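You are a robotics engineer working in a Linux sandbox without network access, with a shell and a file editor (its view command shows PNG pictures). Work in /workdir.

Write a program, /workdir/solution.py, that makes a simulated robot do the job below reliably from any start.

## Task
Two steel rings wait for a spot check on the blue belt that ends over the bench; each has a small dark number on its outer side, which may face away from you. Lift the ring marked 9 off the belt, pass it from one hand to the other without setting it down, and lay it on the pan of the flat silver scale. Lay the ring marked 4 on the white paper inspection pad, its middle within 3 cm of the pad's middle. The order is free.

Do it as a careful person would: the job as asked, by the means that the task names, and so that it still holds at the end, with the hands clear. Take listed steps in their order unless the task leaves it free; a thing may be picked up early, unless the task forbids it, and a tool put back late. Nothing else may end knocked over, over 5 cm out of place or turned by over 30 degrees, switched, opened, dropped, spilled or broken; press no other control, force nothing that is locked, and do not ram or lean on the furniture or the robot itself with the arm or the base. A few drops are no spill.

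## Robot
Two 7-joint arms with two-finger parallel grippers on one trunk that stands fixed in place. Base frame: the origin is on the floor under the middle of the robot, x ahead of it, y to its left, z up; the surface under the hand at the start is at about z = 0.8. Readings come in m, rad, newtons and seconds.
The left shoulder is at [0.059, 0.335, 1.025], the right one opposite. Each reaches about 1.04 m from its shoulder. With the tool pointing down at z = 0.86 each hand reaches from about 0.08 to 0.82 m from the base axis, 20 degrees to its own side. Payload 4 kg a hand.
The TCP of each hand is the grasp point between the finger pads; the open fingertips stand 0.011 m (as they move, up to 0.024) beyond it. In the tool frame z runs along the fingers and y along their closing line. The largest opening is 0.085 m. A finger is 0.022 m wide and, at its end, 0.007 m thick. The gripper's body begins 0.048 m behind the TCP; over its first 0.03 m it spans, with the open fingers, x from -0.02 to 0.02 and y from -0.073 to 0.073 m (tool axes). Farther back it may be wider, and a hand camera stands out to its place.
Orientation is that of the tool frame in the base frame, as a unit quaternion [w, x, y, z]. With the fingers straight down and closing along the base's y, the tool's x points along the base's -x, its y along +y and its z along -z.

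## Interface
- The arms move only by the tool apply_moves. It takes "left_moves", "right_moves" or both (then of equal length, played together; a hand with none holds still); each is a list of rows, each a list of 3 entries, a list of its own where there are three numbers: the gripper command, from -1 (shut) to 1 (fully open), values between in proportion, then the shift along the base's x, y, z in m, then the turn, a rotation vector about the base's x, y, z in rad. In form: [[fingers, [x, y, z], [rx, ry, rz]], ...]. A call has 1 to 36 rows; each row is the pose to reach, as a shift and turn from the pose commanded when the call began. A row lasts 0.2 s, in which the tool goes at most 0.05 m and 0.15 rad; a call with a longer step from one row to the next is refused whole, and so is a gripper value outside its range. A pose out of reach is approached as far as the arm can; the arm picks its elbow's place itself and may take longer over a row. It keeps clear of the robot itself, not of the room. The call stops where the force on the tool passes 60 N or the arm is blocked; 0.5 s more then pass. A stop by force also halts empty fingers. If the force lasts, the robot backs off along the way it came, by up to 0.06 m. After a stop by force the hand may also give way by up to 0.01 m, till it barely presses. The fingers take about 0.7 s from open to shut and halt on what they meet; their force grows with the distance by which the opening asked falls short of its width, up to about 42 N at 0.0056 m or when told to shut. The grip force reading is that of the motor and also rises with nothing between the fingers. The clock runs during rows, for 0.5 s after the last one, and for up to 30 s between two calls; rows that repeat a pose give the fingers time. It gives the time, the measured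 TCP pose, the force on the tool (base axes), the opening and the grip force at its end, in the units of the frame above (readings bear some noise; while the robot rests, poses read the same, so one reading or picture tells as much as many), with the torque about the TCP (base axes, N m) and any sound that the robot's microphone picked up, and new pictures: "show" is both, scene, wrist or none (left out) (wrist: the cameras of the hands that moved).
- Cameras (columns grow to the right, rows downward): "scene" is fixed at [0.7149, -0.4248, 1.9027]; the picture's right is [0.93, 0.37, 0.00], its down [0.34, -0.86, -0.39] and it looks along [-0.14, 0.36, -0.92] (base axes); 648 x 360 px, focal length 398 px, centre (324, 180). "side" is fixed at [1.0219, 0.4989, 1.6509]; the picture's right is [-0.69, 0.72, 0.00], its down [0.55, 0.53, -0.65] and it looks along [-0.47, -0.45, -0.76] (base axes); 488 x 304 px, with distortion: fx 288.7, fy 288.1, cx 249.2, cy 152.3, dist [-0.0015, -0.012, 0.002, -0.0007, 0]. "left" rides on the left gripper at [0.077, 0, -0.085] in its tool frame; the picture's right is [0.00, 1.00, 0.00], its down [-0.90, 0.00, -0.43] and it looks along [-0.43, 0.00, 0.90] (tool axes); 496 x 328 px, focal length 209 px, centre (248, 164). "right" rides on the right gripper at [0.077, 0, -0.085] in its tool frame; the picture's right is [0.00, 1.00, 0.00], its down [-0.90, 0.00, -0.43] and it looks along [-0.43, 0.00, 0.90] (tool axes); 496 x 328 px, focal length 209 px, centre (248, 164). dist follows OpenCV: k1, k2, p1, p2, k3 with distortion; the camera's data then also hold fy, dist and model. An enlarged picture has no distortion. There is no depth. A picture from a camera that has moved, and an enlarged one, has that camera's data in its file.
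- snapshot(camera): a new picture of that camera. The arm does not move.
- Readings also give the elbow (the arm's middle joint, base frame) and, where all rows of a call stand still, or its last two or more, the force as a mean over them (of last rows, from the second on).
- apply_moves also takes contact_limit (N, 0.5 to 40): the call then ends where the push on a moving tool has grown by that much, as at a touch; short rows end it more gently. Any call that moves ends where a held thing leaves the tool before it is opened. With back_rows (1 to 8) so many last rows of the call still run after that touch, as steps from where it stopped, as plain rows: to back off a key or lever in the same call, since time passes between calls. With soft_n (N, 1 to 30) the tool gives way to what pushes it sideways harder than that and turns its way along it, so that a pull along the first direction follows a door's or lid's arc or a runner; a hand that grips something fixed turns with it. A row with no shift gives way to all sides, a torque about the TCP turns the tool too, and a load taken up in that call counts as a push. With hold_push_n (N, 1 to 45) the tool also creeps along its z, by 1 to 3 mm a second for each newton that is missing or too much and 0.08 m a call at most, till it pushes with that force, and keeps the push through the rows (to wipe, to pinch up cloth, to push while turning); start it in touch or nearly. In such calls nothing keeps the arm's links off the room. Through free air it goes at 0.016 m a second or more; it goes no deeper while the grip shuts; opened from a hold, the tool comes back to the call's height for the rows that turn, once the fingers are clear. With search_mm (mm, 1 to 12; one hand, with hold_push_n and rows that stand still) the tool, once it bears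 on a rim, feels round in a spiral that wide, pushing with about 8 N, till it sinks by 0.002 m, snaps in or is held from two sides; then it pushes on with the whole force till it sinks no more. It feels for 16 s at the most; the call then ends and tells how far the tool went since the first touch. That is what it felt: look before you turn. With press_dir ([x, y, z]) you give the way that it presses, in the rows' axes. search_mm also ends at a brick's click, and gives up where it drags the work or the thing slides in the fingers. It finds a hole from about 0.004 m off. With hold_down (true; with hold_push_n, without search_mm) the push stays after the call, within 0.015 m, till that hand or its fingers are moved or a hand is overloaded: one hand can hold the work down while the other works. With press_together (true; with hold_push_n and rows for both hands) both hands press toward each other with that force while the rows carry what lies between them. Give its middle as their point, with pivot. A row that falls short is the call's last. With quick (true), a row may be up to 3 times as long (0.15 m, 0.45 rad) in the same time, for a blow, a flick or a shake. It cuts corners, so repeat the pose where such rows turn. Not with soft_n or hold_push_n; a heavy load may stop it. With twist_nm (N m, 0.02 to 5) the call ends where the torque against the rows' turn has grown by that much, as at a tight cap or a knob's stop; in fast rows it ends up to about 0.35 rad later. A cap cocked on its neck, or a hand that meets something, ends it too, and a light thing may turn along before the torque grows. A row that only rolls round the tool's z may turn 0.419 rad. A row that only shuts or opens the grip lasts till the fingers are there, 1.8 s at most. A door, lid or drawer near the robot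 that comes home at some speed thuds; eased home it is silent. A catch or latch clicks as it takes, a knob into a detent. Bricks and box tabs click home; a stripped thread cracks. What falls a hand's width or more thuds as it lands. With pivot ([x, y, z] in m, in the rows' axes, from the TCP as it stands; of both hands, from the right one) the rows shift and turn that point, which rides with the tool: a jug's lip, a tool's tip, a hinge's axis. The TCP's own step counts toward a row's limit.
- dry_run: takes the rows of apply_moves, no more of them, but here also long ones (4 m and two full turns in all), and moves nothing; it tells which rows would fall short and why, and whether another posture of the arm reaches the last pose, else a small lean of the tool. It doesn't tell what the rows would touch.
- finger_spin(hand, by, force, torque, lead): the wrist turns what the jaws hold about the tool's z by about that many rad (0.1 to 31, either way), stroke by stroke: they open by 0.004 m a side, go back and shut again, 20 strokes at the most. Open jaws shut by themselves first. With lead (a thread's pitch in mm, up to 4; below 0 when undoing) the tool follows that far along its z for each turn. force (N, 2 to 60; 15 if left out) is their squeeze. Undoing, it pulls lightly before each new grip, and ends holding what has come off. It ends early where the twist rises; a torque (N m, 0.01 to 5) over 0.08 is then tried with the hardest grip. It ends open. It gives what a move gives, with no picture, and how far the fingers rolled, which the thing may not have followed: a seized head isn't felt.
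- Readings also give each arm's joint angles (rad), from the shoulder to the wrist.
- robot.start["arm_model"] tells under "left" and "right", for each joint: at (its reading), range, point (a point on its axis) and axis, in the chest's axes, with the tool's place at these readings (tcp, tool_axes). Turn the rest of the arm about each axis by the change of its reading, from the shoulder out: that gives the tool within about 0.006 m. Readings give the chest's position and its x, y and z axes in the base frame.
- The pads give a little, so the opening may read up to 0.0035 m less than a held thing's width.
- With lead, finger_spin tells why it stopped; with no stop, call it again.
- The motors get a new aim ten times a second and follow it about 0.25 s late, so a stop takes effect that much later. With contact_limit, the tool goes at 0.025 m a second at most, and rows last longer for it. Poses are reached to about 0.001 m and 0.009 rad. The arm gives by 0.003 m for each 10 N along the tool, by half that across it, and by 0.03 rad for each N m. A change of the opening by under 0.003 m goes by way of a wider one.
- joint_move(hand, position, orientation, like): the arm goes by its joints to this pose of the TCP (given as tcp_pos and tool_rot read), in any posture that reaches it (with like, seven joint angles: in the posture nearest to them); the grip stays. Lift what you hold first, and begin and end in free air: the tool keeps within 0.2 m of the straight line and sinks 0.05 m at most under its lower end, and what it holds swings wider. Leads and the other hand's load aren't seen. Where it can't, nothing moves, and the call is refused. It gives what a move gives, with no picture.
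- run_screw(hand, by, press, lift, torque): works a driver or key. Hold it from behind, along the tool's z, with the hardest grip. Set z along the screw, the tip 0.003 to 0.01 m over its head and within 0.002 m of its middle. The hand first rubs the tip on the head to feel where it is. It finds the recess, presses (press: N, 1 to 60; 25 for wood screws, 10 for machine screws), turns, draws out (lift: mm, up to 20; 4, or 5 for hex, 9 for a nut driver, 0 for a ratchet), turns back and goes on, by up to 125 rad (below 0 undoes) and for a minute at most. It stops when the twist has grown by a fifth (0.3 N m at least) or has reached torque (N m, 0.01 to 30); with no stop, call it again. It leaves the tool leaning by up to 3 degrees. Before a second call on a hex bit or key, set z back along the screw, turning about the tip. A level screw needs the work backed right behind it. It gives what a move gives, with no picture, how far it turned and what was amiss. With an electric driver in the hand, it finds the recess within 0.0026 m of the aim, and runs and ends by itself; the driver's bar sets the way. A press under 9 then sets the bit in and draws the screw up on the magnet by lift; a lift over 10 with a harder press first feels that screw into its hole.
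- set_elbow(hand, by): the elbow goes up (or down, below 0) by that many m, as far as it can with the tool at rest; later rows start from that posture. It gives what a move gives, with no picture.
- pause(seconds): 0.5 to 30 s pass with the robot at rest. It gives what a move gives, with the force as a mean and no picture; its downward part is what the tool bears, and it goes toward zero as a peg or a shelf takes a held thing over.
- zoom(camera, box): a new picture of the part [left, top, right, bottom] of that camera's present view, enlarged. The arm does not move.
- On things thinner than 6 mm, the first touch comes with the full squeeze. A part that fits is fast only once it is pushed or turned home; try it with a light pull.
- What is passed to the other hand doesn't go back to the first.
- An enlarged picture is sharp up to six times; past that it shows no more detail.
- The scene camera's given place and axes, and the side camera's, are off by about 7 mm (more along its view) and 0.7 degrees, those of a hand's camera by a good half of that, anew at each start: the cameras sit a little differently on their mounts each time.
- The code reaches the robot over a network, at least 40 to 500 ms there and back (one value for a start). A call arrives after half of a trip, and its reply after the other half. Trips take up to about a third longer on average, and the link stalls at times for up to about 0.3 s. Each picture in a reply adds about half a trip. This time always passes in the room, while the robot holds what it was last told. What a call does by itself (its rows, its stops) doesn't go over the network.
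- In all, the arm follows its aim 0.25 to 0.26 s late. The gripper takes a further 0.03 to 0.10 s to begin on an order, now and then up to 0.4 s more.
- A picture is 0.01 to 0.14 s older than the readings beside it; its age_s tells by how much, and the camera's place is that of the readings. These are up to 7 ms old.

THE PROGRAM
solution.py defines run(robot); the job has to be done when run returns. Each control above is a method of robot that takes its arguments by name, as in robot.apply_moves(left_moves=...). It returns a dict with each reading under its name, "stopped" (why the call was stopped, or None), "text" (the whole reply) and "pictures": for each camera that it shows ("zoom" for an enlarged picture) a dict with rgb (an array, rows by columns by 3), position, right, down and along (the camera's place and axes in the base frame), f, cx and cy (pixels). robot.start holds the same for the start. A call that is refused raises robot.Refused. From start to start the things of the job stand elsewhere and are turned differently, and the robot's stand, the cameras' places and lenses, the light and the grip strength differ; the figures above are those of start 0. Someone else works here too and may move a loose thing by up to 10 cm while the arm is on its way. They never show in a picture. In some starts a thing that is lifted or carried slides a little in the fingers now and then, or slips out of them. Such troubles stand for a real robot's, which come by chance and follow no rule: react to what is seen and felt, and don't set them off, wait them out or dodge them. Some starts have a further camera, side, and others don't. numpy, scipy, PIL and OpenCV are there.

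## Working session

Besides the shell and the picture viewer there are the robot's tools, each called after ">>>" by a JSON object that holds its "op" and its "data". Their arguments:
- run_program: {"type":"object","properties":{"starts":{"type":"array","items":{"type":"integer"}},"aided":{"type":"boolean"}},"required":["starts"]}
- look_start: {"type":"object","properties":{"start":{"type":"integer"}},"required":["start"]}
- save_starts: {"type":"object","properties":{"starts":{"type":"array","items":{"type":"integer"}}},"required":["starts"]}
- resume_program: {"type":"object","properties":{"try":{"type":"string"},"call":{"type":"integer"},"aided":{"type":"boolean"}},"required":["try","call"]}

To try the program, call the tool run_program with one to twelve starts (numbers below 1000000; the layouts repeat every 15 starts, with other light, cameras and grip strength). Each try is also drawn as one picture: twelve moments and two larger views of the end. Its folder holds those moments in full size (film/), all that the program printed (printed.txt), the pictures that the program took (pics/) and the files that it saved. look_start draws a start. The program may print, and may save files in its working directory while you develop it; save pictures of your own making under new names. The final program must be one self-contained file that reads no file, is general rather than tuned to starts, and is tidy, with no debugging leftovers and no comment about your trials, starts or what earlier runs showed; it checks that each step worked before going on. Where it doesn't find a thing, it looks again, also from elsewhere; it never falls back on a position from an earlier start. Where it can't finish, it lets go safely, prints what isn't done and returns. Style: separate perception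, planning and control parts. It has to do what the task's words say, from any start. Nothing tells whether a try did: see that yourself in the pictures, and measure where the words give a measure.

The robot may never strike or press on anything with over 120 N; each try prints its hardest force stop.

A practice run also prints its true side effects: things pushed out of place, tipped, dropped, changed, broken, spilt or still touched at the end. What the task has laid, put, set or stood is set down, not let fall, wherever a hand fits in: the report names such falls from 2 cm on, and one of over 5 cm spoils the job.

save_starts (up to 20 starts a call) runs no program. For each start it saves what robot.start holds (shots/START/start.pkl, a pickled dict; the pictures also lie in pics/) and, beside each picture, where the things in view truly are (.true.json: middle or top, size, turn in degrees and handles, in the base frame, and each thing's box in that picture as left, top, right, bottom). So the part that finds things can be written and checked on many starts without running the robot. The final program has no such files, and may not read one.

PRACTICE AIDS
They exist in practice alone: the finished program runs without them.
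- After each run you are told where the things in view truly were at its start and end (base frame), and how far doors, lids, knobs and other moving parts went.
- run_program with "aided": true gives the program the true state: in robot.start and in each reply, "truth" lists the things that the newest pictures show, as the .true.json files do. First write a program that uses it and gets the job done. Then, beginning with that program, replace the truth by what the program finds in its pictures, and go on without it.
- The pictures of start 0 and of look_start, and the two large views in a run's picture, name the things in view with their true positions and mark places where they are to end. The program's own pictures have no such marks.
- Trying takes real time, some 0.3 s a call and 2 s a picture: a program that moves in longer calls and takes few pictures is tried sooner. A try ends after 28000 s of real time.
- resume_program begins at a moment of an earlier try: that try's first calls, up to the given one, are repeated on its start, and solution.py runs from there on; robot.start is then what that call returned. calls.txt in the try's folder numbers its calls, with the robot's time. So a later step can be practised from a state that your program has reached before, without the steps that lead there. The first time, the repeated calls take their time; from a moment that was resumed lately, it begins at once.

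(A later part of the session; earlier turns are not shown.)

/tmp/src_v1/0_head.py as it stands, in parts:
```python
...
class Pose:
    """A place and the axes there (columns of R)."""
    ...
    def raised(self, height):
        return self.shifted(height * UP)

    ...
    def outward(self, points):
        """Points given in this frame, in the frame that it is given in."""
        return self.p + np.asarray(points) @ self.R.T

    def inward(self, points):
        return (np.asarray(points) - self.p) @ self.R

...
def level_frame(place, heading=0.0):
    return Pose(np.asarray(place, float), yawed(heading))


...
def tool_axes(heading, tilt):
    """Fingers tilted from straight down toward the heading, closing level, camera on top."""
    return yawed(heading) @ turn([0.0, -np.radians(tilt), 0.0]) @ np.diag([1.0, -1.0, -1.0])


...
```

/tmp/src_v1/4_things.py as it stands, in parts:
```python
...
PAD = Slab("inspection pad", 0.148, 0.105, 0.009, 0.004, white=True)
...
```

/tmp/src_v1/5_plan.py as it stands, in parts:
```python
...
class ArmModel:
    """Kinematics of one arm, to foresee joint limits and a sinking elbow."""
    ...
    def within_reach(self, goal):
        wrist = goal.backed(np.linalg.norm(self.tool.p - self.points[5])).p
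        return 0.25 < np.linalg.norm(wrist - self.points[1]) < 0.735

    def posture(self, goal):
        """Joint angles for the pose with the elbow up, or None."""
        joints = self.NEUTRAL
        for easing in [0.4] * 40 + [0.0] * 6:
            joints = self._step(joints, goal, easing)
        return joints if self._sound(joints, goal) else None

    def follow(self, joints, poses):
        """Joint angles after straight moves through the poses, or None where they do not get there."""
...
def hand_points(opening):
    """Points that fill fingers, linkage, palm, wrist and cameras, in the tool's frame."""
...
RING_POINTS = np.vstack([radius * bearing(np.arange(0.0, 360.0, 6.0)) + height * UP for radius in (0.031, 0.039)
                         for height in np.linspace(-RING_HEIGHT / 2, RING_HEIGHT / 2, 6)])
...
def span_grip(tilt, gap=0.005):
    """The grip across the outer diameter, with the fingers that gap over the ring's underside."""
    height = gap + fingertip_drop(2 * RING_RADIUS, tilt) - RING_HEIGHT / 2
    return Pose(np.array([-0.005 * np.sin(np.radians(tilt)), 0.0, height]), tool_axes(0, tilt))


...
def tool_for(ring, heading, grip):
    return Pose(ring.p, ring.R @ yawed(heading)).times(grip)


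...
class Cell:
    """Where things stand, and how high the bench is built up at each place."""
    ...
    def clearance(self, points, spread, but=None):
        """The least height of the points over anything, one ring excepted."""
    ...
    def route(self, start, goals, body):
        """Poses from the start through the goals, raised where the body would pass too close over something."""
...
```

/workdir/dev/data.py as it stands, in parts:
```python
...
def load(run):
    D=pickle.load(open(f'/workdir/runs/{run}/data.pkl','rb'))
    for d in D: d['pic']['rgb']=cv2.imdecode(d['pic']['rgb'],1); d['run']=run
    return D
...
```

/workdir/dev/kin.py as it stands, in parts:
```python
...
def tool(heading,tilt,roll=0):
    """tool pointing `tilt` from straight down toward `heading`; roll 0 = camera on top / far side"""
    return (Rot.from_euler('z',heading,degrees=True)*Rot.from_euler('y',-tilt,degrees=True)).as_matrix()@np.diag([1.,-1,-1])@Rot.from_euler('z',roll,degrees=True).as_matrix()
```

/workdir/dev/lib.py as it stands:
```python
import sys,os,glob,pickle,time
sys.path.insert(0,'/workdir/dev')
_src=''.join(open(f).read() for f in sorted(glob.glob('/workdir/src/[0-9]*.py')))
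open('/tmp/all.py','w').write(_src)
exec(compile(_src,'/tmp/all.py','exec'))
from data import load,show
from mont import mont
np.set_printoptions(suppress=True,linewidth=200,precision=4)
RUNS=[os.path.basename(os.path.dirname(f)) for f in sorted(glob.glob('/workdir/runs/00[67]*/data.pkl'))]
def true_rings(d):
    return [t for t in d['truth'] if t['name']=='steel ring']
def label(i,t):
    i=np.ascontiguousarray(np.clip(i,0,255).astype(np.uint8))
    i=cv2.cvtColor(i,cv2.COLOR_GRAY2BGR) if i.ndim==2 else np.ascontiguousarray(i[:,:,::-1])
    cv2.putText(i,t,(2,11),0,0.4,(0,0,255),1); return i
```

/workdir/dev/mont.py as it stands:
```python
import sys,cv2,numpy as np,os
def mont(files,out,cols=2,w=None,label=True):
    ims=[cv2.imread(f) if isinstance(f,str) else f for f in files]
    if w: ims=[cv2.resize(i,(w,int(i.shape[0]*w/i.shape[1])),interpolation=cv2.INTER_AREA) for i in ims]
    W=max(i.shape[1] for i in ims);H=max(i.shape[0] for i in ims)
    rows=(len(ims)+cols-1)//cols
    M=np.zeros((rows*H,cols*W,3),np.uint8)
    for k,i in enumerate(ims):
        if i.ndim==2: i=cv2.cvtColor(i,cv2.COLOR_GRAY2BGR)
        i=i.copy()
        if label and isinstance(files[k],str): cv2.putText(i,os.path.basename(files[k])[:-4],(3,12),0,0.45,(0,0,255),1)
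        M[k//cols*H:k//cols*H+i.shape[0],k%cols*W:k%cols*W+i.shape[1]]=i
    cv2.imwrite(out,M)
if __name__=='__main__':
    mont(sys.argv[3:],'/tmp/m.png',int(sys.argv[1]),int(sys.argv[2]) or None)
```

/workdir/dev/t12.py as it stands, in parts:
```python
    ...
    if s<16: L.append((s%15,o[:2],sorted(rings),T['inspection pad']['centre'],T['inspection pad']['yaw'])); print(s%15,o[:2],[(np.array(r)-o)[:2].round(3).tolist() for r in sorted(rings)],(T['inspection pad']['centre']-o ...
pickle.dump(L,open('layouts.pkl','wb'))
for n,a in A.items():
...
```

```bash
cd /workdir; cat runs/009_start13/trace.txt | cut -c1-260
```

```text
    camera_offset  P[0.389 0.245 1.162]lean179.9h180 -> [[-0.007 -0.003 -0.003],0.595] (0.3s)
    camera_offset  P[ 0.373 -0.054  1.162]lean180.0h180 -> [[ 0.002  0.004 -0.002],0.661] (0.3s)
  R t5.9 call  [ 0.42 -0.37  1.14] h70 t28 err [-0.4  0.   0. ] q [-1.   0.1 -0.6  1.5 -0.4  1.5  1.7] el1.44 w0.0851 F [-0.3  0.   0.1]  
    camera_offset  P[ 0.42 -0.37  1.14]lean151.7h70 -> [[-0. -0. -0.],0.662] (0.4s)
  L t15.1 call  [0.64 0.3  1.24] h0 t36 err [ 0.3  0.4 -0.1] q [ 0.1  0.2  0.   1.2  0.   1.1 -0.1] el1.44 w0.0853 F [-0.3 -0.4 -0.4]  
    camera_offset  P[0.64 0.3  1.24]lean144.0h-0 -> [[-0.     0.    -0.001],0.704] (0.7s)
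>> survey_belt 
    find_belt  -> P[0.513 0.341 0.88 ]lean0.0h1 (0.0s)
    find_belt  -> P[0.529 0.326 0.88 ]lean0.0h0 (0.0s)
  L t18.4 rows5  [0.623 0.342 1.24 ] h0 t36 err [-0.1  0.4  0.4] q [-0.   0.2  0.   1.2 -0.   1.1  0.1] el1.44 w0.0853 F [ 0.  -0.5 -0.3]  
    find_belt  -> P[0.52  0.342 0.88 ]lean0.0h0 (0.0s)
  L t20.9 rows4  [0.623 0.342 1.24 ] h0 t36 err [-0.1  0.3  0.4] q [-0.   0.2  0.   1.2 -0.   1.1  0.1] el1.44 w0.0853 F [ 0.8 -0.7 -0.9]  
    fit_ring  P[0.948 0.327 0.893]lean0.0h0 0.015 -> P[0.949 0.326 0.892]lean0.2h0 (0.1s)
    fit_ring  P[0.763 0.333 0.893]lean0.0h0 0.015 -> P[0.761 0.334 0.893]lean0.2h0 (0.1s)
>> search_slab  inspection pad
    find_slab  inspection pad P[ 0.44 -0.05  0.8 ]lean0.0h0 [0.220,0.500] -> P[0.445 0.225 0.809]lean0.0h74 (0.7s)
>> search_slab  scale
    find_slab  scale P[ 0.44 -0.05  0.8 ]lean0.0h0 [0.220,0.500] -> P[ 0.389 -0.271  0.818]lean0.0h1 (0.8s)
>> read_numbers 
    fit_ring  P[0.761 0.334 0.893]lean0.2h0 0.035 -> P[0.761 0.334 0.893]lean0.2h0 (0.1s)
    read_digit  P[0.761 0.334 0.893]lean0.2h0 -> {4: 0.09, 9: 0.1} (0.0s)
    fit_ring  P[0.949 0.326 0.892]lean0.2h0 0.035 -> P[0.949 0.326 0.892]lean0.2h0 (0.1s)
    read_digit  P[0.949 0.326 0.892]lean0.2h0 -> {4: 0.43, 9: 0.75} (0.1s)
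    fit_ring  P[0.761 0.334 0.893]lean0.2h0 0.035 -> P[0.755 0.336 0.899]lean0.2h-0 (0.1s)
    read_digit  P[0.755 0.336 0.899]lean0.2h-0 -> {4: 0.08, 9: 0.13} (0.1s)
    fit_ring  P[0.949 0.326 0.892]lean0.2h0 0.035 -> P[0.942 0.33  0.899]lean0.2h-0 (0.1s)
    read_digit  P[0.942 0.33  0.899]lean0.2h-0 -> {4: 0.51, 9: 0.87} (0.1s)
    fit_ring  P[0.761 0.334 0.893]lean0.2h0 0.035 -> P[0.765 0.32  0.893]lean0.3h0 (0.1s)
    read_digit  P[0.765 0.32  0.893]lean0.3h0 -> {4: 0.28, 9: 0.26} (0.1s)
    fit_ring  P[0.949 0.326 0.892]lean0.2h0 0.035 -> P[0.952 0.312 0.893]lean0.4h0 (0.1s)
    read_digit  P[0.952 0.312 0.893]lean0.4h0 -> {4: 0.1, 9: 0.12} (0.1s)
>> pick  left ring4@P[0.761 0.334 0.893]lean0.2h0
  L t32.0 rows3  [0.623 0.342 1.24 ] h0 t36 err [-0.2  0.3  0.4] q [-0.   0.2  0.   1.2 -0.   1.1  0.1] el1.44 w0.0853 F [ 0.6 -0.3  0.8]  
    choose_grip  left ring4@P[0.761 0.334 0.893]lean0.2h0 -> [0,P[-0.003  0.     0.009]lean145.0h0] (0.2s)
  L t36.6 rows17  [0.759 0.334 0.934] h-0 t35 err [ 0.2 -0.7 -0.6] q [-0.   0.7  0.   1.5 -0.   0.4  0.1] el1.36 w0.0853 F [-0.2  0.   0.1]  
    fit_ring  P[0.761 0.334 0.893]lean0.2h0 0.020 -> None (0.0s)
>> search_ring  left ring4@P[0.761 0.334 0.893]lean0.2h0
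  L t40.0 rows8  [0.717 0.328 1.028] h0 t30 err [-0.  -1.3  0.5] q [ 0.   0.5  0.   1.4 -0.   0.7  0. ] el1.39 w0.0853 F [ 0.2  0.6 -1.2]  
    fit_ring  P[0.83  0.34  0.893]lean0.0h0 0.015 -> P[0.83  0.34  0.893]lean0.2h0 (0.1s)
    choose_grip  left ring4@P[0.83  0.34  0.893]lean0.2h0 -> [0,P[-0.003  0.     0.009]lean145.0h0] (0.1s)
  L t44.4 rows9  [0.828 0.34  0.933] h-0 t35 err [-0.1  1.2  1.9] q [-0.   0.8  0.   1.2 -0.1  0.5  0.1] el1.32 w0.0853 F [-0.3  0.  -0.5]  
    fit_ring  P[0.83  0.34  0.893]lean0.2h0 0.020 -> P[0.832 0.34  0.892]lean0.5h0 (0.1s)
  L t46.5 rows2  [0.829 0.34  0.933] h-0 t35 err [-0.5  1.6  0.8] q [ 0.   0.8  0.   1.2 -0.   0.5  0. ] el1.32 w0.0853 F [ 1.   0.5 -0.1]  
  L t47.8 rows2  [0.828 0.342 0.934] h-0 t35 err [-0.   0.7  1.5] q [-0.   0.8  0.   1.2 -0.   0.5  0.1] el1.32 w0.0853 F [0.  0.6 0.5]  
  L t49.1 rows2  [0.829 0.341 0.934] h-0 t35 err [0.3 0.  1. ] q [-0.   0.8  0.   1.2 -0.   0.5  0.1] el1.32 w0.0853 F [-0.8  0.4  0.3]  
  L t50.4 rows2  [0.829 0.34  0.934] h-0 t35 err [-0.1  0.6  0.7] q [-0.   0.8  0.   1.2 -0.   0.5  0.1] el1.31 w0.0853 F [-0.1  0.1  0.2]  
  L t52.8 rows2 feel [0.829 0.34  0.902] h-0 t35 err [-1.1 -1.3 -0.4] q [-0.   0.8  0.   1.2 -0.   0.5  0.1] el1.30 w0.0853 F [ 0.  -0.4  0.1]  
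  L t54.6 rows3  [0.829 0.34  0.902] h-0 t35 err [-1.1  0.4 -1.2] q [-0.   0.8  0.   1.2 -0.1  0.5  0.1] el1.30 w0.08 F [-0.9 -2.   1.2]  
  L t56.5 rows5  [0.824 0.34  0.938] h-0 t35 err [ 1.1 -0.9  0.5] q [-0.   0.8  0.   1.2 -0.   0.5  0.1] el1.32 w0.08 F [ 0.4 -1.4 -4.6]  
>> lay  left inspection pad
>> carry_off_belt  left
  L t61.6 rows20  [0.449 0.343 0.941] h-70 t35 err [-0.9  1.2  0.5] q [-1.3  0.7 -1.1  2.  -0.   0.8  1.5] el1.36 w0.08 F [-0.2  0.2 -4.3]  
  L t63.9 call0.04923398138109447  [0.449 0.343 0.941] h-70 t35 err [-1.   1.3  0.5] q [-1.   0.5 -0.6  2.  -0.5  0.9  1.9] el1.41 w0.08 F [ 0.4 -0.4 -4.4]  
>> back_off 
>> lay  left inspection pad
>> carry_off_belt  left
>> back_off 
>> lay  left inspection pad
>> carry_off_belt  left
>> back_off 
>> lay  left inspection pad
>> carry_off_belt  left
>> back_off 
>> lay  left inspection pad
>> carry_off_belt  left
>> back_off 
>> lay  left inspection pad
>> carry_off_belt  left
>> back_off 
>> lay  left inspection pad
>> carry_off_belt  left
>> back_off 
>> lay  left inspection pad
>> carry_off_belt  left
>> back_off 
>> let_go 
  L t68.8 rows6 feel [0.449 0.343 0.781] h-70 t35 err [  0.4  -2.1 -93.2] q [-0.9  0.6 -0.6  2.  -0.5  0.7  2. ] el1.37 w0.08 F [-2.1  1.1 -1.6] stopped in row 3 (left hand): the force on the tool changed by as much as was asked; the commanded pose now li 
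  L t70.5 rows3  [0.449 0.345 0.874] h-70 t35 err [-0.7  1.5  0.2] q [-0.9  0.6 -0.6  2.  -0.5  0.7  2. ] el1.37 w0.0852 F [-1.9 -0.4 -1. ]  
>> back_off 
  L t72.1 rows3  [0.449 0.345 0.874] h-70 t35 err [-0.8  1.5  0.2] q [-0.9  0.6 -0.6  2.  -0.5  0.7  2. ] el1.37 w0.0852 F [-2.3 -0.6 -0.2]  
  L t74.0 rows5  [0.447 0.351 0.922] h-70 t35 err [2.1 1.3 0.5] q [-1.   0.5 -0.6  2.  -0.5  0.8  2. ] el1.40 w0.0852 F [0.1 0.4 0.4]  
>> pick  left ring9@P[0.949 0.326 0.892]lean0.2h0
  L t75.5 rows3  [0.447 0.351 0.922] h-70 t35 err [2.1 1.4 0.8] q [-1.   0.5 -0.6  2.  -0.5  0.8  2. ] el1.40 w0.0852 F [-0.2  0.3  0.4]  
    choose_grip  left ring9@P[0.949 0.326 0.892]lean0.2h0 -> [0,P[-0.004  0.     0.008]lean127.0h0] (0.1s)
  L t81.3 rows23  [0.945 0.326 0.933] h-0 t53 err [-0.2  3.3  1.5] q [ 0.1  1.   0.3  1.  -0.8  0.3  0.6] el1.25 w0.0852 F [ 0.6 -0.1 -0.1]  
    fit_ring  P[0.949 0.326 0.892]lean0.2h0 0.020 -> P[0.951 0.326 0.893]lean0.3h-0 (0.1s)
  L t83.3 rows2  [0.947 0.326 0.933] h0 t53 err [-0.7  3.   1.4] q [ 0.1  1.   0.3  1.  -0.8  0.3  0.6] el1.24 w0.0852 F [ 0.3 -0.3  0. ]  
  L t84.7 rows2  [0.947 0.329 0.934] h0 t53 err [-0.9  2.8  0.7] q [ 0.1  1.   0.3  1.  -0.8  0.3  0.6] el1.25 w0.0852 F [ 0.4 -0.5  0.1]  
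  L t86.0 rows2  [0.946 0.329 0.934] h0 t53 err [0.  1.2 1.2] q [ 0.1  1.   0.3  1.  -0.8  0.3  0.6] el1.25 w0.0852 F [-0.1  0.3 -0.5]  
  L t87.3 rows2  [0.947 0.327 0.934] h0 t53 err [0.1 2.  0.9] q [ 0.1  1.   0.3  1.  -0.8  0.3  0.6] el1.25 w0.0852 F [ 0.   0.  -0.2]  
  L t89.8 rows2 feel [0.947 0.327 0.902] h0 t53 err [-2.4  1.   2.5] q [ 0.1  1.1  0.2  1.  -0.8  0.2  0.7] el1.23 w0.0852 F [ 0.5  0.5 -0.6]  
  L t91.5 rows3  [0.947 0.327 0.902] h0 t53 err [-2.3  0.9  2.3] q [ 0.1  1.1  0.2  1.  -0.8  0.2  0.7] el1.23 w0.0794 F [ 0.5 -2.8 -0.4]  
  L t93.4 rows5  [0.941 0.327 0.937] h0 t53 err [-2.4  2.7  2.1] q [ 0.1  1.   0.3  1.  -0.8  0.2  0.6] el1.25 w0.0794 F [ 0.9  0.6 -4.4]  
>> hand_over  ring9@P[0.945 0.324 0.928]lean0.2h-0
>> carry_off_belt  left
  L t99.5 rows25  [0.45  0.344 0.937] h-70 t53 err [-2.4  2.1  1.8] q [-1.4  1.  -1.3  2.   0.   0.8  1.5] el1.25 w0.0794 F [ 0.5 -0.7 -3.1]  
  L t102.3 call0.11407654648927146  [0.45  0.344 0.937] h-70 t53 err [-2.6  2.3  1.6] q [-1.1  0.7 -0.6  2.  -0.7  1.   2.3] el1.36 w0.0794 F [-0.5  0.4 -3.1]  
  L t106.2 rows14  [0.41  0.082 0.865] h-80 t53 err [ 0.6  0.2 -0.4] q [-0.7  1.1 -1.1  2.3 -1.2  0.   2.7] el1.23 w0.0794 F [ 0.   1.6 -4.4]  
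    fit_ring  P[0.409 0.08  0.858]lean0.5h-0 0.020 -> P[0.41  0.08  0.858]lean1.0h0 (0.1s)
    GRIP left [-1.6 -0.4  7.3] tilt54.3 roll-0.0
    taking_grip P[-0.002 -0.     0.007]lean125.7h-0 -> [130,P[-0.006 -0.033  0.019]lean152.0h0] (0.0s)
    taking_grip P[-0.002 -0.     0.007]lean125.7h-0 -> [130,P[-0.006 -0.033  0.019]lean152.0h0] (0.0s)
  R t108.9 rows3  [ 0.42 -0.37  1.14] h70 t28 err [-0.5  0.1  0.1] q [-1.   0.1 -0.6  1.5 -0.4  1.5  1.7] el1.44 w0.0322 F [0.2 0.  0.4]  
  R t114.1 rows21  [0.403 0.018 0.965] h50 t28 err [ 1.   0.2 -1.7] q [ 0.3  0.3 -0.6  2.   0.2  0.4 -0.1] el1.43 w0.0322 F [-0.1  0.2  0.1]  
    fit_ring  P[0.41  0.08  0.859]lean1.0h0 0.020 -> P[0.41  0.08  0.859]lean1.1h0 (0.1s)
    GRIP left [-1.7 -0.3  7.2] tilt54.4 roll-0.2
  R t116.4 rows3  [0.415 0.032 0.93 ] h50 t28 err [-0.3 -1.2 -1.9] q [ 0.4  0.4 -0.5  2.   0.3  0.3 -0.2] el1.42 w0.0322 F [ 0.6 -0.8 -1. ]  
    fit_ring  P[0.41  0.08  0.859]lean1.1h0 0.020 -> P[0.41  0.08  0.859]lean1.2h0 (0.1s)
    GRIP left [-1.7 -0.3  7.2] tilt54.5 roll-0.2
  R t118.7 rows3  [0.423 0.043 0.905] h50 t28 err [ 0.6 -0.2 -0.9] q [ 0.5  0.4 -0.4  2.   0.4  0.3 -0.3] el1.41 w0.0322 F [ 0.1 -0.7 -0.8]  
    fit_ring  P[0.41  0.08  0.859]lean1.2h0 0.020 -> P[0.41  0.08  0.859]lean1.2h0 (0.1s)
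    GRIP left [-1.7 -0.3  7.2] tilt54.4 roll-0.2
  R t120.7 rows2  [0.423 0.043 0.905] h50 t28 err [ 0.7 -0.1 -1.1] q [ 0.5  0.4 -0.4  2.   0.4  0.3 -0.3] el1.41 w0.0322 F [ 0.  -0.1  0.3]  
  R t122.0 rows2  [0.424 0.042 0.904] h50 t28 err [ 0.3 -0.1 -1. ] q [ 0.5  0.4 -0.4  2.   0.4  0.3 -0.3] el1.41 w0.0322 F [ 0.9 -0.1  0.1]  
  R t124.4 rows2 feel [0.433 0.054 0.876] h50 t28 err [ 1.4 -1.2 -0.1] q [ 0.5  0.5 -0.3  2.   0.4  0.2 -0.3] el1.39 w0.0322 F [-0.3 -0.7  0.6]  
  R t126.3 rows3  [0.433 0.054 0.876] h50 t28 err [ 1.3 -0.8  0.1] q [ 0.6  0.5 -0.3  2.   0.4  0.2 -0.3] el1.39 w0.0135 F [-0.9 -2.9 -0.1]  
  L t128.1 rows3  [0.41  0.082 0.865] h-80 t53 err [ 0.2  0.4 -0.2] q [-0.7  1.1 -1.1  2.3 -1.2  0.   2.7] el1.23 w0.085 F [ 1.  -0.2 -1.7]  
  L t130.2 rows6  [0.403 0.125 0.898] h-80 t53 err [0.  1.9 1.1] q [-0.8  0.8 -0.9  2.3 -1.   0.4  2.5] el1.32 w0.085 F [-0.6 -0.4  0.4]  
  L t131.9 rows4  [0.394 0.173 0.974] h-80 t53 err [1.7 1.7 0.1] q [-1.   0.5 -0.9  2.2 -0.9  0.8  2.2] el1.40 w0.085 F [-0.5  0.3 -0.3]  
>> lay  right scale
>> carry_off_belt  right
  L t136.7 rows19  [0.64 0.3  1.24] h0 t36 err [ 0.3  3.4 -0.1] q [-0.2  0.2 -0.4  1.2  0.2  1.1 -0.2] el1.43 w0.085 F [ 0.1 -0.2  0.5]  
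    choose_laying  right P[ 0.407 -0.27   0.831]lean0.0h0 -> 70 (0.1s)
  R t142.1 rows21  [ 0.397 -0.39   0.919] h70 t28 err [ 0.7 -0.2 -2.4] q [-1.5  0.9 -1.5  2.   0.5  0.9  1. ] el1.29 w0.0135 F [ 0.1  0.3 -3.5]  
  R t145.0 call0.11946178228585769  [ 0.397 -0.39   0.919] h70 t28 err [ 0.6 -0.5 -2.4] q [-1.2  0.5 -0.8  2.1 -0.2  0.8  1.8] el1.41 w0.0135 F [ 0.8  0.2 -4.3]  
    find_slab  scale P[ 0.389 -0.271  0.818]lean0.0h1 0.130 -> P[ 0.391 -0.269  0.818]lean0.0h0 (0.5s)
    fit_ring  P[ 0.369 -0.373  0.903]lean0.3h0 0.020 -> P[ 0.368 -0.372  0.903]lean0.4h0 (0.1s)
    GRIP right [ -6.4 -33.3  18.5] tilt28.4 roll0.6
    choose_laying  right P[ 0.408 -0.269  0.831]lean0.0h0 -> 70 (0.1s)
  R t149.4 rows8  [ 0.438 -0.286  0.879] h70 t28 err [-0.1  1.9  0.4] q [-0.9  0.5 -0.8  2.1 -0.2  0.5  1.6] el1.39 w0.0135 F [-0.5  0.2 -4.1]  
    slab_has_left  scale P[ 0.391 -0.269  0.818]lean0.0h0 -> False (0.1s)
    fit_ring  P[ 0.408 -0.271  0.861]lean0.2h0 0.020 -> None (0.1s)
    GRIP right [ -6.4 -33.3  18.5] tilt28.4 roll0.6
>> set_down  right P[ 0.408 -0.269  0.831]lean0.0h0 70
  R t152.4 rows3  [ 0.438 -0.286  0.863] h70 t28 err [-1.2  0.8  0.4] q [-0.9  0.6 -0.8  2.1 -0.2  0.5  1.6] el1.38 w0.0135 F [ 0.2 -0.7 -3. ]  
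  R t154.2 rows2 feel [ 0.438 -0.286  0.841] h70 t28 err [-1.3 -0.3 -7.3] q [-0.8  0.6 -0.8  2.2 -0.2  0.4  1.6] el1.37 w0.0135 F [-0.8  0.3 -3.4] stopped in row 1 (right hand): the force on the tool changed by as much as was asked; the commanded pose now l 
  R t156.0 rows3  [ 0.439 -0.286  0.849] h70 t29 err [ 0.2  0.1 -1.1] q [-0.8  0.6 -0.8  2.2 -0.2  0.4  1.6] el1.37 w0.032 F [-0.3 -0.2 -1.1]  
  R t157.9 rows5  [ 0.439 -0.286  0.899] h70 t29 err [-0.3  1.3 -1.4] q [-0.9  0.5 -0.8  2.1 -0.2  0.6  1.6] el1.40 w0.032 F [-0.3 -0.9 -1.1]  
>> inspect  right ring9@P[ 0.41  -0.269  0.83 ]lean0.1h0 scale
  R t160.0 rows3  [ 0.439 -0.286  0.899] h70 t29 err [-0.2  1.2 -1.1] q [-0.9  0.5 -0.8  2.1 -0.2  0.6  1.6] el1.40 w0.0853 F [-0.2 -0.4  0.5]  
  R t162.7 rows8  [ 0.394 -0.308  0.987] h70 t30 err [ 0.8  0.8 -1.9] q [-1.3  0.2 -1.   2.1 -0.4  0.9  1.7] el1.43 w0.0853 F [-0.1  0.2 -0.6]  
    find_slab  scale P[ 0.391 -0.269  0.818]lean0.0h0 0.130 -> P[ 0.391 -0.268  0.818]lean0.0h-1 (0.5s)
    fit_ring  P[ 0.41  -0.269  0.83 ]lean0.1h0 0.020 -> P[ 0.41  -0.269  0.832]lean0.2h0 (0.1s)
  R t167.5 rows10  [ 0.42 -0.37  1.14] h70 t28 err [ 0.4  1.5 -1.4] q [-1.3  0.2 -0.9  1.5 -0.3  1.5  1.6] el1.44 w0.0853 F [ 0.5  0.4 -0.2]  
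```

```bash
cd /workdir; grep -n -B7 -A14 "blocked" runs/009_start9/trace.txt | cut -c1-240; echo ======; for s in 1 11; do grep -n -B6 -A10 ">> back_off" runs/009_start$s/trace.txt | cut -c1-240 | head -30; echo ----; done
```

```text
71-    fit_ring  P[1.017 0.356 0.892]lean0.4h-0 0.020 -> P[1.019 0.356 0.892]lean1.1h0 (0.1s)
72-  L t71.0 rows2  [1.015 0.356 0.933] h-0 t53 err [-1.   0.8 -1. ] q [ 0.   1.2  0.5  0.5 -0.7  0.6  0.3] el1.16 w0.0853 F [ 0.   0.6 -0.7]  
73-  L t71.9 rows2  [1.014 0.357 0.932] h-0 t53 err [-0.2  0.6 -0.4] q [ 0.1  1.2  0.5  0.5 -0.7  0.6  0.3] el1.16 w0.0853 F [ 0.1 -0.4 -0.3]  
74-  L t72.9 rows2  [1.015 0.357 0.932] h-0 t53 err [-0.8 -0.  -0.5] q [ 0.   1.2  0.5  0.5 -0.7  0.6  0.3] el1.16 w0.0853 F [ 0.1 -1.  -0.1]  
75-  L t73.9 rows2  [1.014 0.356 0.932] h-0 t53 err [-0.5 -1.1 -1.4] q [ 0.   1.2  0.5  0.5 -0.7  0.6  0.3] el1.16 w0.0853 F [-0.1  0.3  1.1]  
76-  L t76.0 rows2 feel [1.014 0.356 0.9  ] h-0 t53 err [-2.   0.1  0. ] q [ 0.   1.3  0.4  0.5 -0.7  0.5  0.3] el1.14 w0.0853 F [0.5 0.6 0.8]  
77-  L t77.3 rows3  [1.014 0.356 0.9  ] h-0 t53 err [-1.9  0.1 -0.4] q [ 0.   1.3  0.4  0.5 -0.7  0.5  0.3] el1.15 w0.0802 F [ 1.2  1.1 -0.7]  
78:  L t79.4 rows5  [1.008 0.356 0.935] h-0 t53 err [ 2.2 -1.3 33.4] q [ 0.1  1.3  0.5  0.5 -0.8  0.5  0.4] el1.15 w0.0802 F [-0.5 -0.6 -1.5] stopped in row 5 (left hand): the arm was blocked; the commanded pose is now the measured one 
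79->> back_off 
80->> hand_over  ring9@P[1.008 0.357 0.893]lean2.0h-0
81->> carry_off_belt  left
82-  L t85.8 rows28  [0.449 0.343 0.938] h-70 t53 err [ 0.5 -0.1 -0.5] q [-1.4  0.9 -1.2  2.  -0.1  0.8  1.7] el1.28 w0.0802 F [ 0.4  0.  -4.1]  
83-  L t87.8 call0.08238040074701769  [0.449 0.343 0.938] h-70 t53 err [ 0.3 -0.2 -0.6] q [-1.2  0.7 -0.7  2.  -0.6  0.9  2.2] el1.36 w0.0802 F [ 1.1  0.5 -3.7]  
84-  L t90.9 rows12  [0.409 0.143 0.866] h-80 t53 err [ 1.2 -1.9 -2.6] q [-0.8  0.9 -1.   2.3 -0.9  0.3  2.4] el1.29 w0.0802 F [-0.8  0.2 -4. ]  
85-    fit_ring  P[0.409 0.142 0.861]lean0.2h-0 0.020 -> P[0.409 0.142 0.861]lean0.7h0 (0.1s)
86-    GRIP left [-3.  -0.4  8.2] tilt52.3 roll0.6
87-    taking_grip P[-0.003 -0.     0.008]lean127.7h1 -> [130,P[-0.006 -0.033  0.019]lean152.0h0] (0.0s)
88-    taking_grip P[-0.003 -0.     0.008]lean127.7h1 -> [130,P[-0.006 -0.033  0.019]lean152.0h0] (0.0s)
89-  R t92.7 rows3  [ 0.42 -0.37  1.14] h70 t28 err [-0.2 -0.4  0.1] q [-1.   0.1 -0.6  1.6 -0.4  1.5  1.7] el1.44 w0.0317 F [-0.6 -0.2  0.4]  
90-  R t98.0 rows23  [0.399 0.081 0.968] h50 t28 err [-1.2  0.2 -0.6] q [ 0.5  0.4 -0.5  1.9  0.5  0.5 -0.4] el1.42 w0.0317 F [ 0.4 -0.3 -0.4]  
91-    fit_ring  P[0.409 0.142 0.861]lean0.7h0 0.020 -> P[0.409 0.142 0.861]lean0.5h0 (0.1s)
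92-    GRIP left [-3.  -0.3  8.2] tilt52.3 roll0.4
======
82-  L t86.0 rows2 feel [0.822 0.276 0.901] h0 t53 err [ 0.6  0.6 -0.7] q [-0.   0.8 -0.2  1.6 -0.7 -0.3  0.8] el1.31 w0.0852 F [0.2 0.2 0.5]  
83-  L t87.5 rows3  [0.822 0.276 0.901] h0 t53 err [ 1.  -0.4 -0.6] q [-0.   0.8 -0.2  1.6 -0.7 -0.3  0.8] el1.31 w0.0799 F [-1.1  3.7  1. ]  
84-  L t89.2 rows5  [0.816 0.276 0.935] h0 t53 err [ 0.2 -0.6 -0.4] q [ 0.   0.7 -0.1  1.6 -0.8 -0.2  0.8] el1.33 w0.0799 F [ 0.  -0.3 -4. ]  
85->> hand_over  ring9@P[0.82  0.277 0.927]lean0.3h-0
86->> carry_off_belt  left
87-  L t92.0 rows20  [0.451 0.297 0.938] h-20 t53 err [-206.7    0.3   -3.8] q [-0.7  0.7 -0.8  2.1 -0.2 -0.3  0.8] el1.36 w0.0001 F [0.1 1.1 0.4] stopped in row 10 (left hand): the held thing left the tool; the commanded pose is now the me
88:>> back_off 
89-  L t94.1 rows3  [0.658 0.296 0.942] h-20 t53 err [-0.6  1.9  0.4] q [-0.7  0.7 -0.8  2.1 -0.2 -0.3  0.8] el1.36 w0.0853 F [-0.2 -0.1  1. ]  
90-  L t95.8 rows5  [0.65  0.299 0.988] h-20 t53 err [-0.2  2.5  0.5] q [-0.8  0.6 -0.9  2.  -0.2 -0.1  0.7] el1.38 w0.0853 F [-0.2  0.4  0.5]  
91->> pick  left ring9@P[0.662 0.295 0.934]lean0.3h-0
92-  L t97.1 rows3  [0.65  0.299 0.988] h-20 t53 err [-0.1  2.5  0.6] q [-0.8  0.6 -0.9  2.  -0.2 -0.1  0.7] el1.38 w0.0853 F [-0.3  0.2 -0.2]  
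93-    choose_grip  left ring9@P[0.662 0.295 0.934]lean0.3h-0 -> [0,P[-0.004  0.     0.008]lean127.0h0] (0.1s)
94-  L t99.3 rows7  [0.658 0.295 0.974] h0 t53 err [-0.9  2.2 -0.5] q [-0.2  0.4 -0.4  2.1 -0.7 -0.4  0.7] el1.41 w0.0853 F [ 0.   0.3 -0.3]  
95-    fit_ring  P[0.662 0.295 0.934]lean0.3h-0 0.020 -> None (0.0s)
96->> search_ring  left ring9@P[0.662 0.295 0.934]lean0.3h-0
97-  L t103.0 rows8  [0.618 0.294 1.049] h0 t30 err [-1.6  2.3  1. ] q [ 0.9  0.4  1.1  1.7 -0.6  0.8  0.4] el1.41 w0.0853 F [ 1.  -0.4 -0.5]  
98-    fit_ring  P[0.747 0.286 0.893]lean0.0h0 0.015 -> P[0.747 0.286 0.893]lean0.3h-0 (0.1s)
----
73-  L t68.8 rows5  [0.817 0.278 0.935] h0 t53 err [0.7 0.3 0.3] q [ 0.1  0.7 -0.1  1.6 -0.8 -0.1  0.7] el1.33 w0.0797 F [ 0.6  0.8 -4.1]  
74->> hand_over  ring9@P[0.821 0.277 0.927]lean0.4h0
75->> carry_off_belt  left
76-  L t73.5 rows20  [0.446 0.296 0.938] h-70 t53 err [ 0.1  0.4 -0.2] q [-1.4  1.1 -1.5  2.1  0.3  0.6  1.2] el1.22 w0.0797 F [ 0.6 -0.1 -5. ]  
77-  L t76.6 call0.15200210635908595  [0.446 0.296 0.938] h-70 t53 err [ 0.2  0.7 -0.2] q [-1.1  0.6 -0.7  2.1 -0.7  0.8  2.2] el1.37 w0.0797 F [-0.8 -0.1 -4.2]  
78-  L t78.9 rows13  [0.407 0.085 0.866] h-77 t53 err [-13.  -76.5 -48.4] q [-0.9  0.7 -0.9  2.3 -0.9  0.5  2.3] el1.35 w0.0 F [ 0.   0.4 -0.5] stopped in row 9 (left hand): the held thing left the tool; the commanded pose is now the measur
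79:>> back_off 
80-  L t80.9 rows3  [0.42  0.161 0.914] h-77 t53 err [-0.9 -1.4 -0.4] q [-0.9  0.7 -0.9  2.3 -0.9  0.5  2.3] el1.35 w0.0851 F [-0.4  0.5 -1.1]  
81-  L t82.5 rows5  [0.418 0.169 0.96 ] h-77 t53 err [-0.5 -0.6 -0.8] q [-0.9  0.6 -0.9  2.2 -0.9  0.6  2.2] el1.39 w0.0851 F [-0.6 -0.3  0. ]  
82->> pick  left ring9@P[0.42  0.157 0.906]lean0.2h0
83-  L t83.6 rows3  [0.418 0.169 0.96 ] h-77 t53 err [-0.4 -0.6 -0.7] q [-0.9  0.6 -0.9  2.2 -0.9  0.6  2.2] el1.39 w0.0851 F [ 0.3  0.8 -0.6]  
84-    choose_grip  left ring9@P[0.42  0.157 0.906]lean0.2h0 -> [-80,P[-0.004  0.     0.008]lean127.0h0] (0.2s)
85-  L t85.3 rows4  [0.42  0.16  0.947] h-80 t53 err [-0.4 -1.5 -0.2] q [-0.9  0.6 -0.9  2.2 -0.8  0.6  2.2] el1.37 w0.0851 F [ 1.2 -0.6 -0.2]  
86-    fit_ring  P[0.42  0.157 0.906]lean0.2h0 0.020 -> None (0.0s)
87->> search_ring  left ring9@P[0.42  0.157 0.906]lean0.2h0
88-  L t87.7 rows8  [0.408 0.204 1.042] h-80 t30 err [-0.7 -1.4 -0.7] q [-0.8  0.1 -0.8  1.9 -0.5  1.1  1.6] el1.44 w0.0851 F [-0.2  0.5  0. ]  
89-    fit_ring  P[0.434 0.245 0.818]lean0.0h0 0.015 -> P[0.434 0.247 0.814]lean0.7h0 (0.1s)
----
```

View /workdir/runs/009_start13/film.png

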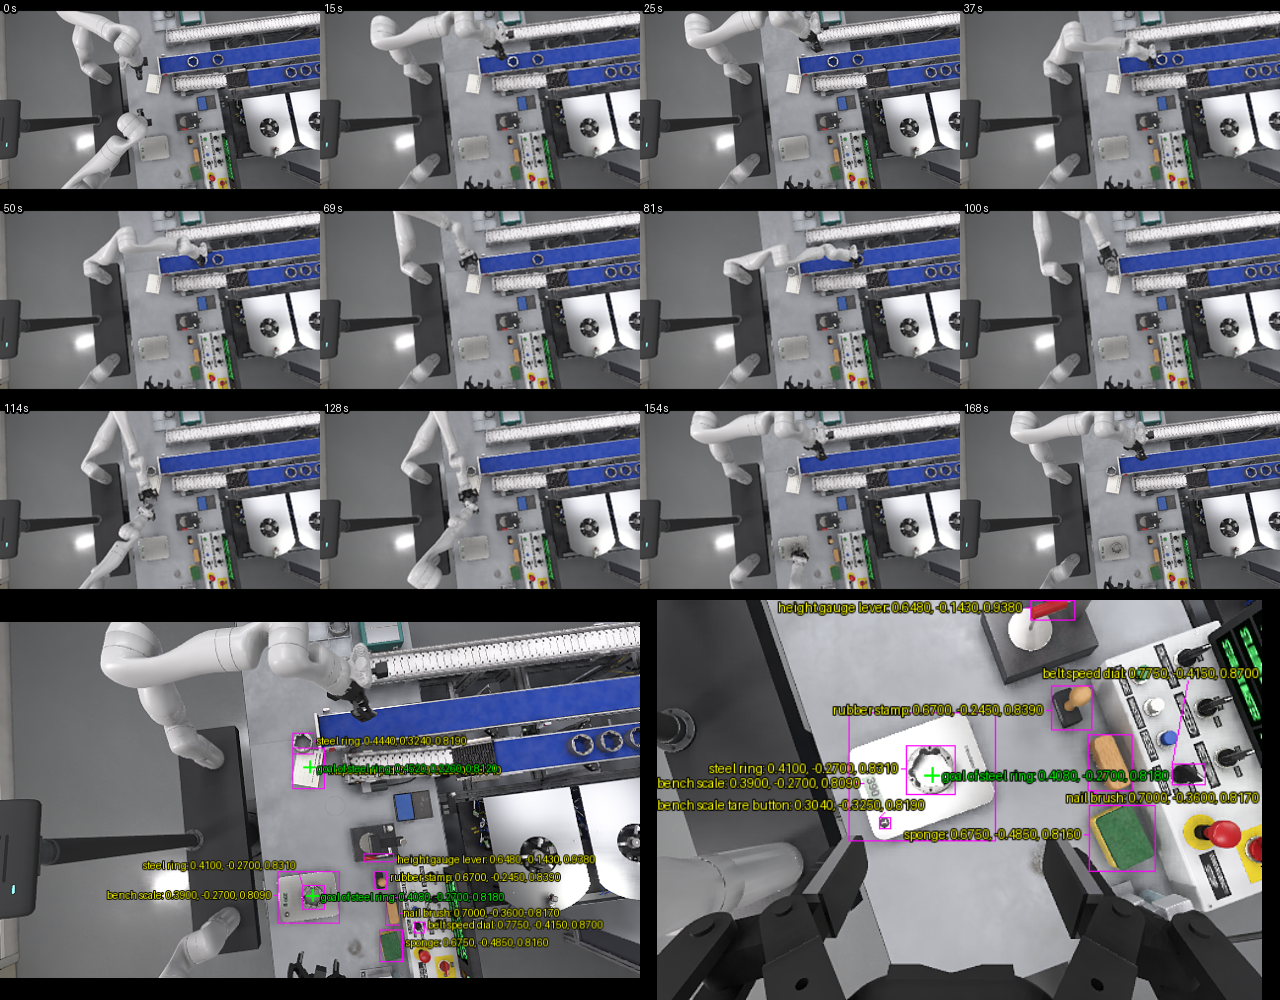

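```bash
cd /workdir/dev; cat data.py; cat > p1.py <<'E'
from lib import *
L=pickle.load(open('layouts.pkl','rb'))
for l in L: print(l[0], np.round(l[1],3), [np.round(r[:2],3) for r in l[2]], np.round(l[3],3), round(l[4]))
st=pickle.load(open('/workdir/shots/13/start.pkl','rb'))
m=ArmModel(st,'left'); print(m.low,m.high, np.linalg.norm(m.tool.p-m.points[5]))
rest=Pose(np.array([0.64,0.3,1.24]),tool_axes(0,36)); rj=m.posture(rest)
cell=Cell(); cell.belt=level_frame([0.52,0.342,0.88]); cell.tops[PAD]=level_frame([0.452,0.226,0.809],74)
seat=cell.seat(PAD)
for tilt in (0,10,20,35,45,53):
    g=span_grip(tilt); body=np.vstack([hand_points(0.08),g.inward(RING_POINTS)]); s=''
    for h in range(-180,180,10):
        t=tool_for(seat,h,g)
        c=[cell.clearance(t.outward(body),r)>-0.002 for r in (0.015,0.004)]
        ok=m.within_reach(t) and m.follow(rj,cell.route(rest,[t.raised(0.03),t],body)) is not None
        s+=('#' if c[0] else '+' if c[1] else '.') if ok else ('r' if c[1] else ' ')
    print('%2d'%tilt,s)
E
python3 p1.py
```

```text
import pickle,cv2,numpy as np,glob
def load(run):
    D=pickle.load(open(f'/workdir/runs/{run}/data.pkl','rb'))
    for d in D: d['pic']['rgb']=cv2.imdecode(d['pic']['rgb'],1); d['run']=run
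    return D
def show(D,cols=4,w=400,out='/tmp/m.png'):
    from mont import mont
    ims=[]
    for d in D:
        i=d['pic']['rgb'][:,:,::-1]; i=cv2.resize(i,(w,int(i.shape[0]*w/i.shape[1])),interpolation=cv2.INTER_AREA)
        cv2.putText(i,f"{d['run'][4:]} {d['tag']} {d['cam']}",(3,12),0,0.42,(0,0,255),1); ims.append(i)
    mont(ims,out,cols)
1 [0.522 0.29 ] [array([0.686, 0.303]), array([0.824, 0.277])] [ 0.493 -0.103  0.804] 103
2 [0.522 0.29 ] [array([0.677, 0.304]), array([0.881, 0.269])] [0.494 0.093 0.804] -21
3 [0.522 0.29 ] [array([0.608, 0.289]), array([0.834, 0.277])] [0.493 0.014 0.804] -74
4 [0.522 0.29 ] [array([0.574, 0.306]), array([0.959, 0.276])] [0.454 0.034 0.804] 167
5 [0.522 0.29 ] [array([0.813, 0.263]), array([0.927, 0.31 ])] [ 0.379 -0.035  0.804] -178
6 [0.572 0.34 ] [array([0.721, 0.336]), array([0.939, 0.355])] [0.508 0.033 0.804] -18
7 [0.522 0.34 ] [array([0.614, 0.358]), array([0.89 , 0.327])] [0.468 0.114 0.804] -147
8 [0.572 0.29 ] [array([0.721, 0.265]), array([0.872, 0.298])] [0.426 0.101 0.804] 85
9 [0.522 0.34 ] [array([0.846, 0.338]), array([1.018, 0.356])] [ 0.366 -0.018  0.804] 34
10 [0.522 0.29 ] [array([0.655, 0.291]), array([0.815, 0.298])] [0.506 0.045 0.804] 25
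11 [0.522 0.29 ] [array([0.557, 0.291]), array([0.828, 0.277])] [ 0.495 -0.063  0.804] -78
12 [0.522 0.29 ] [array([0.702, 0.315]), array([0.985, 0.273])] [ 0.5   -0.087  0.804] 106
13 [0.522 0.34 ] [array([0.763, 0.334]), array([0.951, 0.326])] [0.452 0.226 0.804] -107
14 [0.522 0.24 ] [array([0.566, 0.26 ]), array([0.866, 0.252])] [0.366 0.033 0.804] -127
0 [0.572 0.24 ] [array([0.781, 0.258]), array([0.928, 0.261])] [ 0.37  -0.036  0.804] -40
[-3.0543 -2.1991 -3.0543  0.0349 -3.0543 -2.042  -3.0543] [3.0543 2.1991 3.0543 2.5307 3.0543 2.042  3.0543] 0.30950021001609235
 0 #########++.....++#########++.....+r
10 .+......+.......+###########++..... 
20 ...............+############++..... 
35 .............. rrrrr#########++.....
45  ...........  rrrrrrr########+++.   
53    .........  rrrrrrrr#######++r    
```

```bash
cd /workdir; grep -n -E " (7[4-9]|8[0-6])\.[0-9]" runs/009_start9/calls.txt | cut -c1-300; head -5 runs/009_start9/calls.txt | cut -c1-300; cat runs/009_start9/printed.txt | tail -12
```

```text
52:52 76.0 s apply_moves
53:53 77.3 s apply_moves
54:54 79.4 s apply_moves
55:55 85.8 s apply_moves
1 2.8 s apply_moves
2 7.1 s joint_move
3 7.2 s zoom
4 16.0 s joint_move
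5 16.1 s zoom
Ring 9: the left hand did not arrive: stopped in row 5 (left hand): the arm was blocked; the commanded pose is now the measured one; trying again.
Ring 9 was passed from hand to hand and laid on the scale.
Ring 4 was laid on the inspection pad.
```

```bash
cd /workdir; cp solution.py backup/v1_dev.py; cat > solution.py <<'E'
import numpy as np
def run(robot):
    def mv(rows,**k):
        r=robot.apply_moves(left_moves=[[-1,list(s),[0,0,0]] for s in rows],**k)
        print(r['time'],r['left_tcp_pos'],r['left_joint angles'],r['left_force'],r['left_moment'],r['left_width'],r['stopped'])
        return r
    print(robot.start['left_tcp_pos'],robot.start['left_joint angles'])
    r=mv([(-0.0016*k,0,0.0087*k) for k in (1,2,3,4,4)],show='both')
    print(r['text'][:900])
    mv([(0,0,0.005)]*4)
    mv([(0,0,0.01)]*4)
    mv([(-0.01,0,0.01)]*4)
    mv([(-0.02,0,0.01)]*4)
    mv([(-0.02,0,0.0)]*4)
E
```

```text
(no output)
```

>>> {"op": "resume_program", "data": {"try": "009_start9", "call": 53}}

```text
start 9: the program ran to its end; ended at 88 s after 6 calls; force stops 0; side effects: ring is still touched; picture: runs/010_start9/film.png
truly, at the start (base frame, m): steel ring middle [1.018, 0.356, 0.893], turned -127.0 degrees; bench scale pan top [0.408, -0.27, 0.818], turned -90.0 degrees; steel ring middle [0.846, 0.338, 0.893], turned -99.0 degrees; inspection pad middle [0.366, -0.018, 0.804], turned 34.0 degrees; height gauge lever middle [0.648, -0.143, 0.938], turned to -0.0 degrees (shut 0.0, open 60.0); gauge platen middle [0.65, -0.1, 0.838], slid to -0.0 (shut 0.0, open 0.055); height gauge middle [0.67, -0.1, 0.905], turned -90.0 degrees; bench scale middle [0.39, -0.27, 0.809], turned -90.0 degrees; rubber stamp middle [0.67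, -0.245, 0.839], turned -90.0 degrees; height gauge zero button middle [0.735, -0.055, 0.839], slid to -0.0 (shut 0.0, open 0.004); bench scale tare button middle [0.304, -0.325, 0.819], slid to -0.0 (shut 0.0, open 0.002); gauge start button middle [0.775, -0.245, 0.864], slid to -0.0 (shut 0.0, open 0.004); tool drawer middle [0.403, -0.28, 0.687], slid to 0.0 (shut 0.0, open 0.36); mastering button middle [0.775, -0.3, 0.864], slid to -0.0 (shut 0.0, open 0.004); nail brush middle [0.7, -0.36, 0.817], turned -88.0 degrees
truly, at the end (base frame, m): steel ring middle [0.956, 0.356, 0.929], turned -127.0 degrees; bench scale pan top [0.408, -0.27, 0.818], turned -90.0 degrees; steel ring middle [0.366, -0.02, 0.822], turned -179.0 degrees; inspection pad middle [0.366, -0.018, 0.804], turned 34.0 degrees; ramp roller middle [1.018, 0.159, 0.85], turned to 0.0 degrees (shut 0.0, open 360.0); ramp roller middle [1.027, 0.159, 0.851], turned to 0.0 degrees (shut 0.0, open 360.0); ramp roller middle [1.036, 0.159, 0.853], turned to 0.0 degrees (shut 0.0, open 360.0); ramp roller middle [1.046, 0.159, 0.854], turned to 0.0 degrees (shut 0.0, open 360.0); ramp roller middle [1.055, 0.159, 0.856], turned to 0.0 degrees (shut 0.0, open 360.0); ramp roller middle [1.064, 0.159, 0.858], turned to 0.0 degrees (shut 0.0, open 360.0); ramp roller middle [1.073, 0.159, 0.859], turned to 0.0 degrees (shut 0.0, open 360.0); ramp roller middle [1.083, 0.159, 0.861], turned to 0.0 degrees (shut 0.0, open 360.0); ramp roller middle [1.092, 0.159, 0.862], turned to 0.0 degrees (shut 0.0, open 360.0); ramp roller middle [1.101, 0.159, 0.864], turned to 0.0 degrees (shut 0.0, open 360.0); ramp roller middle [1.11, 0.159, 0.866], turned to 0.0 degrees (shut 0.0, open 360.0); ramp roller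 middle [1.12, 0.159, 0.867], turned to 0.0 degrees (shut 0.0, open 360.0)
truly, parts that move: height gauge lever turns from 0 (shut) to 60 (open) degrees: -0 at the start, -0 to -0 on the way, -0 at the end; gauge platen slides from 0 (shut) to 55 (open) mm: -0 at the start, -0 to -0 on the way, -0 at the end; height gauge zero button slides from 0 (shut) to 4 (open) mm: -0 at the start, -0 to -0 on the way, -0 at the end; bench scale tare button slides from 0 (shut) to 2 (open) mm: -0 at the start, -0 to -0 on the way, -0 at the end; gauge start button slides from 0 (shut) to 4 (open) mm: -0 at the start, -0 to -0 on the way, -0 at the end; tool drawer slides from 0 (shut) to 360 (open) mm: 0 at the start, 0 to 0 on the way, 0 at the end; mastering button slides from 0 (shut) to 4 (open) mm: -0 at the start, -0 to -0 on the way, -0 at the end; air valve turns from 0 (shut) to 90 (open) degrees: 0 at the start, 0 to 0 on the way, 0 at the end
[1.0157, 0.356, 0.9006] [0.049, 1.276, 0.429, 0.513, -0.71, 0.501, 0.344]
79.4 [1.0055, 0.3567, 0.9019] [0.063, 1.251, 0.475, 0.546, -0.749, 0.541, 0.354] [-0.2, 0.2, -3.8] [-0.02, -0.01, 0.0] 0.0798 stopped in row 5 (left hand): the arm was blocked; the commanded pose is now the measured one
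time: 79.4
left_tcp_pos: [1.0055, 0.3567, 0.9019]
left_tool_rot: [0.007, 0.904, 0.004, 0.428]
left_force: [-0.2, 0.2, -3.8]
left_moment: [-0.02, -0.01, 0.0]
left_width: 0.0798
left_grasp_force: 31.5
left_joint angles: [0.063, 1.251, 0.475, 0.546, -0.749, 0.541, 0.354]
left_elbow: [0.4613, 0.3136, 1.1534]
right_tcp_pos: [0.4201, -0.3696, 1.1398]
right_tool_rot: [-0.136, 0.795, 0.556, 0.198]
right_force: [-0.4, 0.0, 1.1]
right_moment: [0.03, 0.02, 0.01]
right_width: 0.0852
right_grasp_force: 0.1
right_joint angles: [-0.993, 0.134, -0.552, 1.55, -0.414, 1.527, 1.695]
right_elbow: [0.0853, -0.3779, 1.4418]
left joints allow a turn about the tool's z of: [2.967, -3.491]
chest position: [0.0001, -0.0, 1.0248]
chest axes: [[1.0, 0.0, -0.0001], [0.0, 1.0, 0.0], [0.0001, 0.0, 1.0]]
stops so far: 1
stopped in row 5 (left hand): the arm was blocked; the commanded pose is now the measured one
80.9 [1.0054, 0.3568, 0.9016] [0.063, 1.253, 0.476, 0.541, -0.747, 0.546, 0.351] [0.3, 0.2, -1.6] [-0.01, -0.03, -0.02] 0.0798 None
82.3 [1.0045, 0.3571, 0.903] [0.061, 1.257, 0.487, 0.52, -0.738, 0.572, 0.332] [0.6, 0.6, -4.4] [0.01, 0.0, -0.02] 0.0798 None
83.7 [0.992, 0.3556, 0.904] [0.075, 1.21, 0.461, 0.621, -0.744, 0.539, 0.379] [0.2, 0.2, -3.0] [-0.03, 0.01, -0.01] 0.0798 None
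85.8 [0.9742, 0.3562, 0.9364] [0.086, 1.101, 0.41, 0.775, -0.754, 0.475, 0.459] [-0.2, -0.3, -2.8] [0.0, 0.03, -0.01] 0.0798 None
87.9 [0.9536, 0.3562, 0.9367] [0.086, 1.037, 0.351, 0.909, -0.768, 0.401, 0.536] [0.1, 0.3, -4.6] [0.04, 0.0, 0.0] 0.0798 None
```

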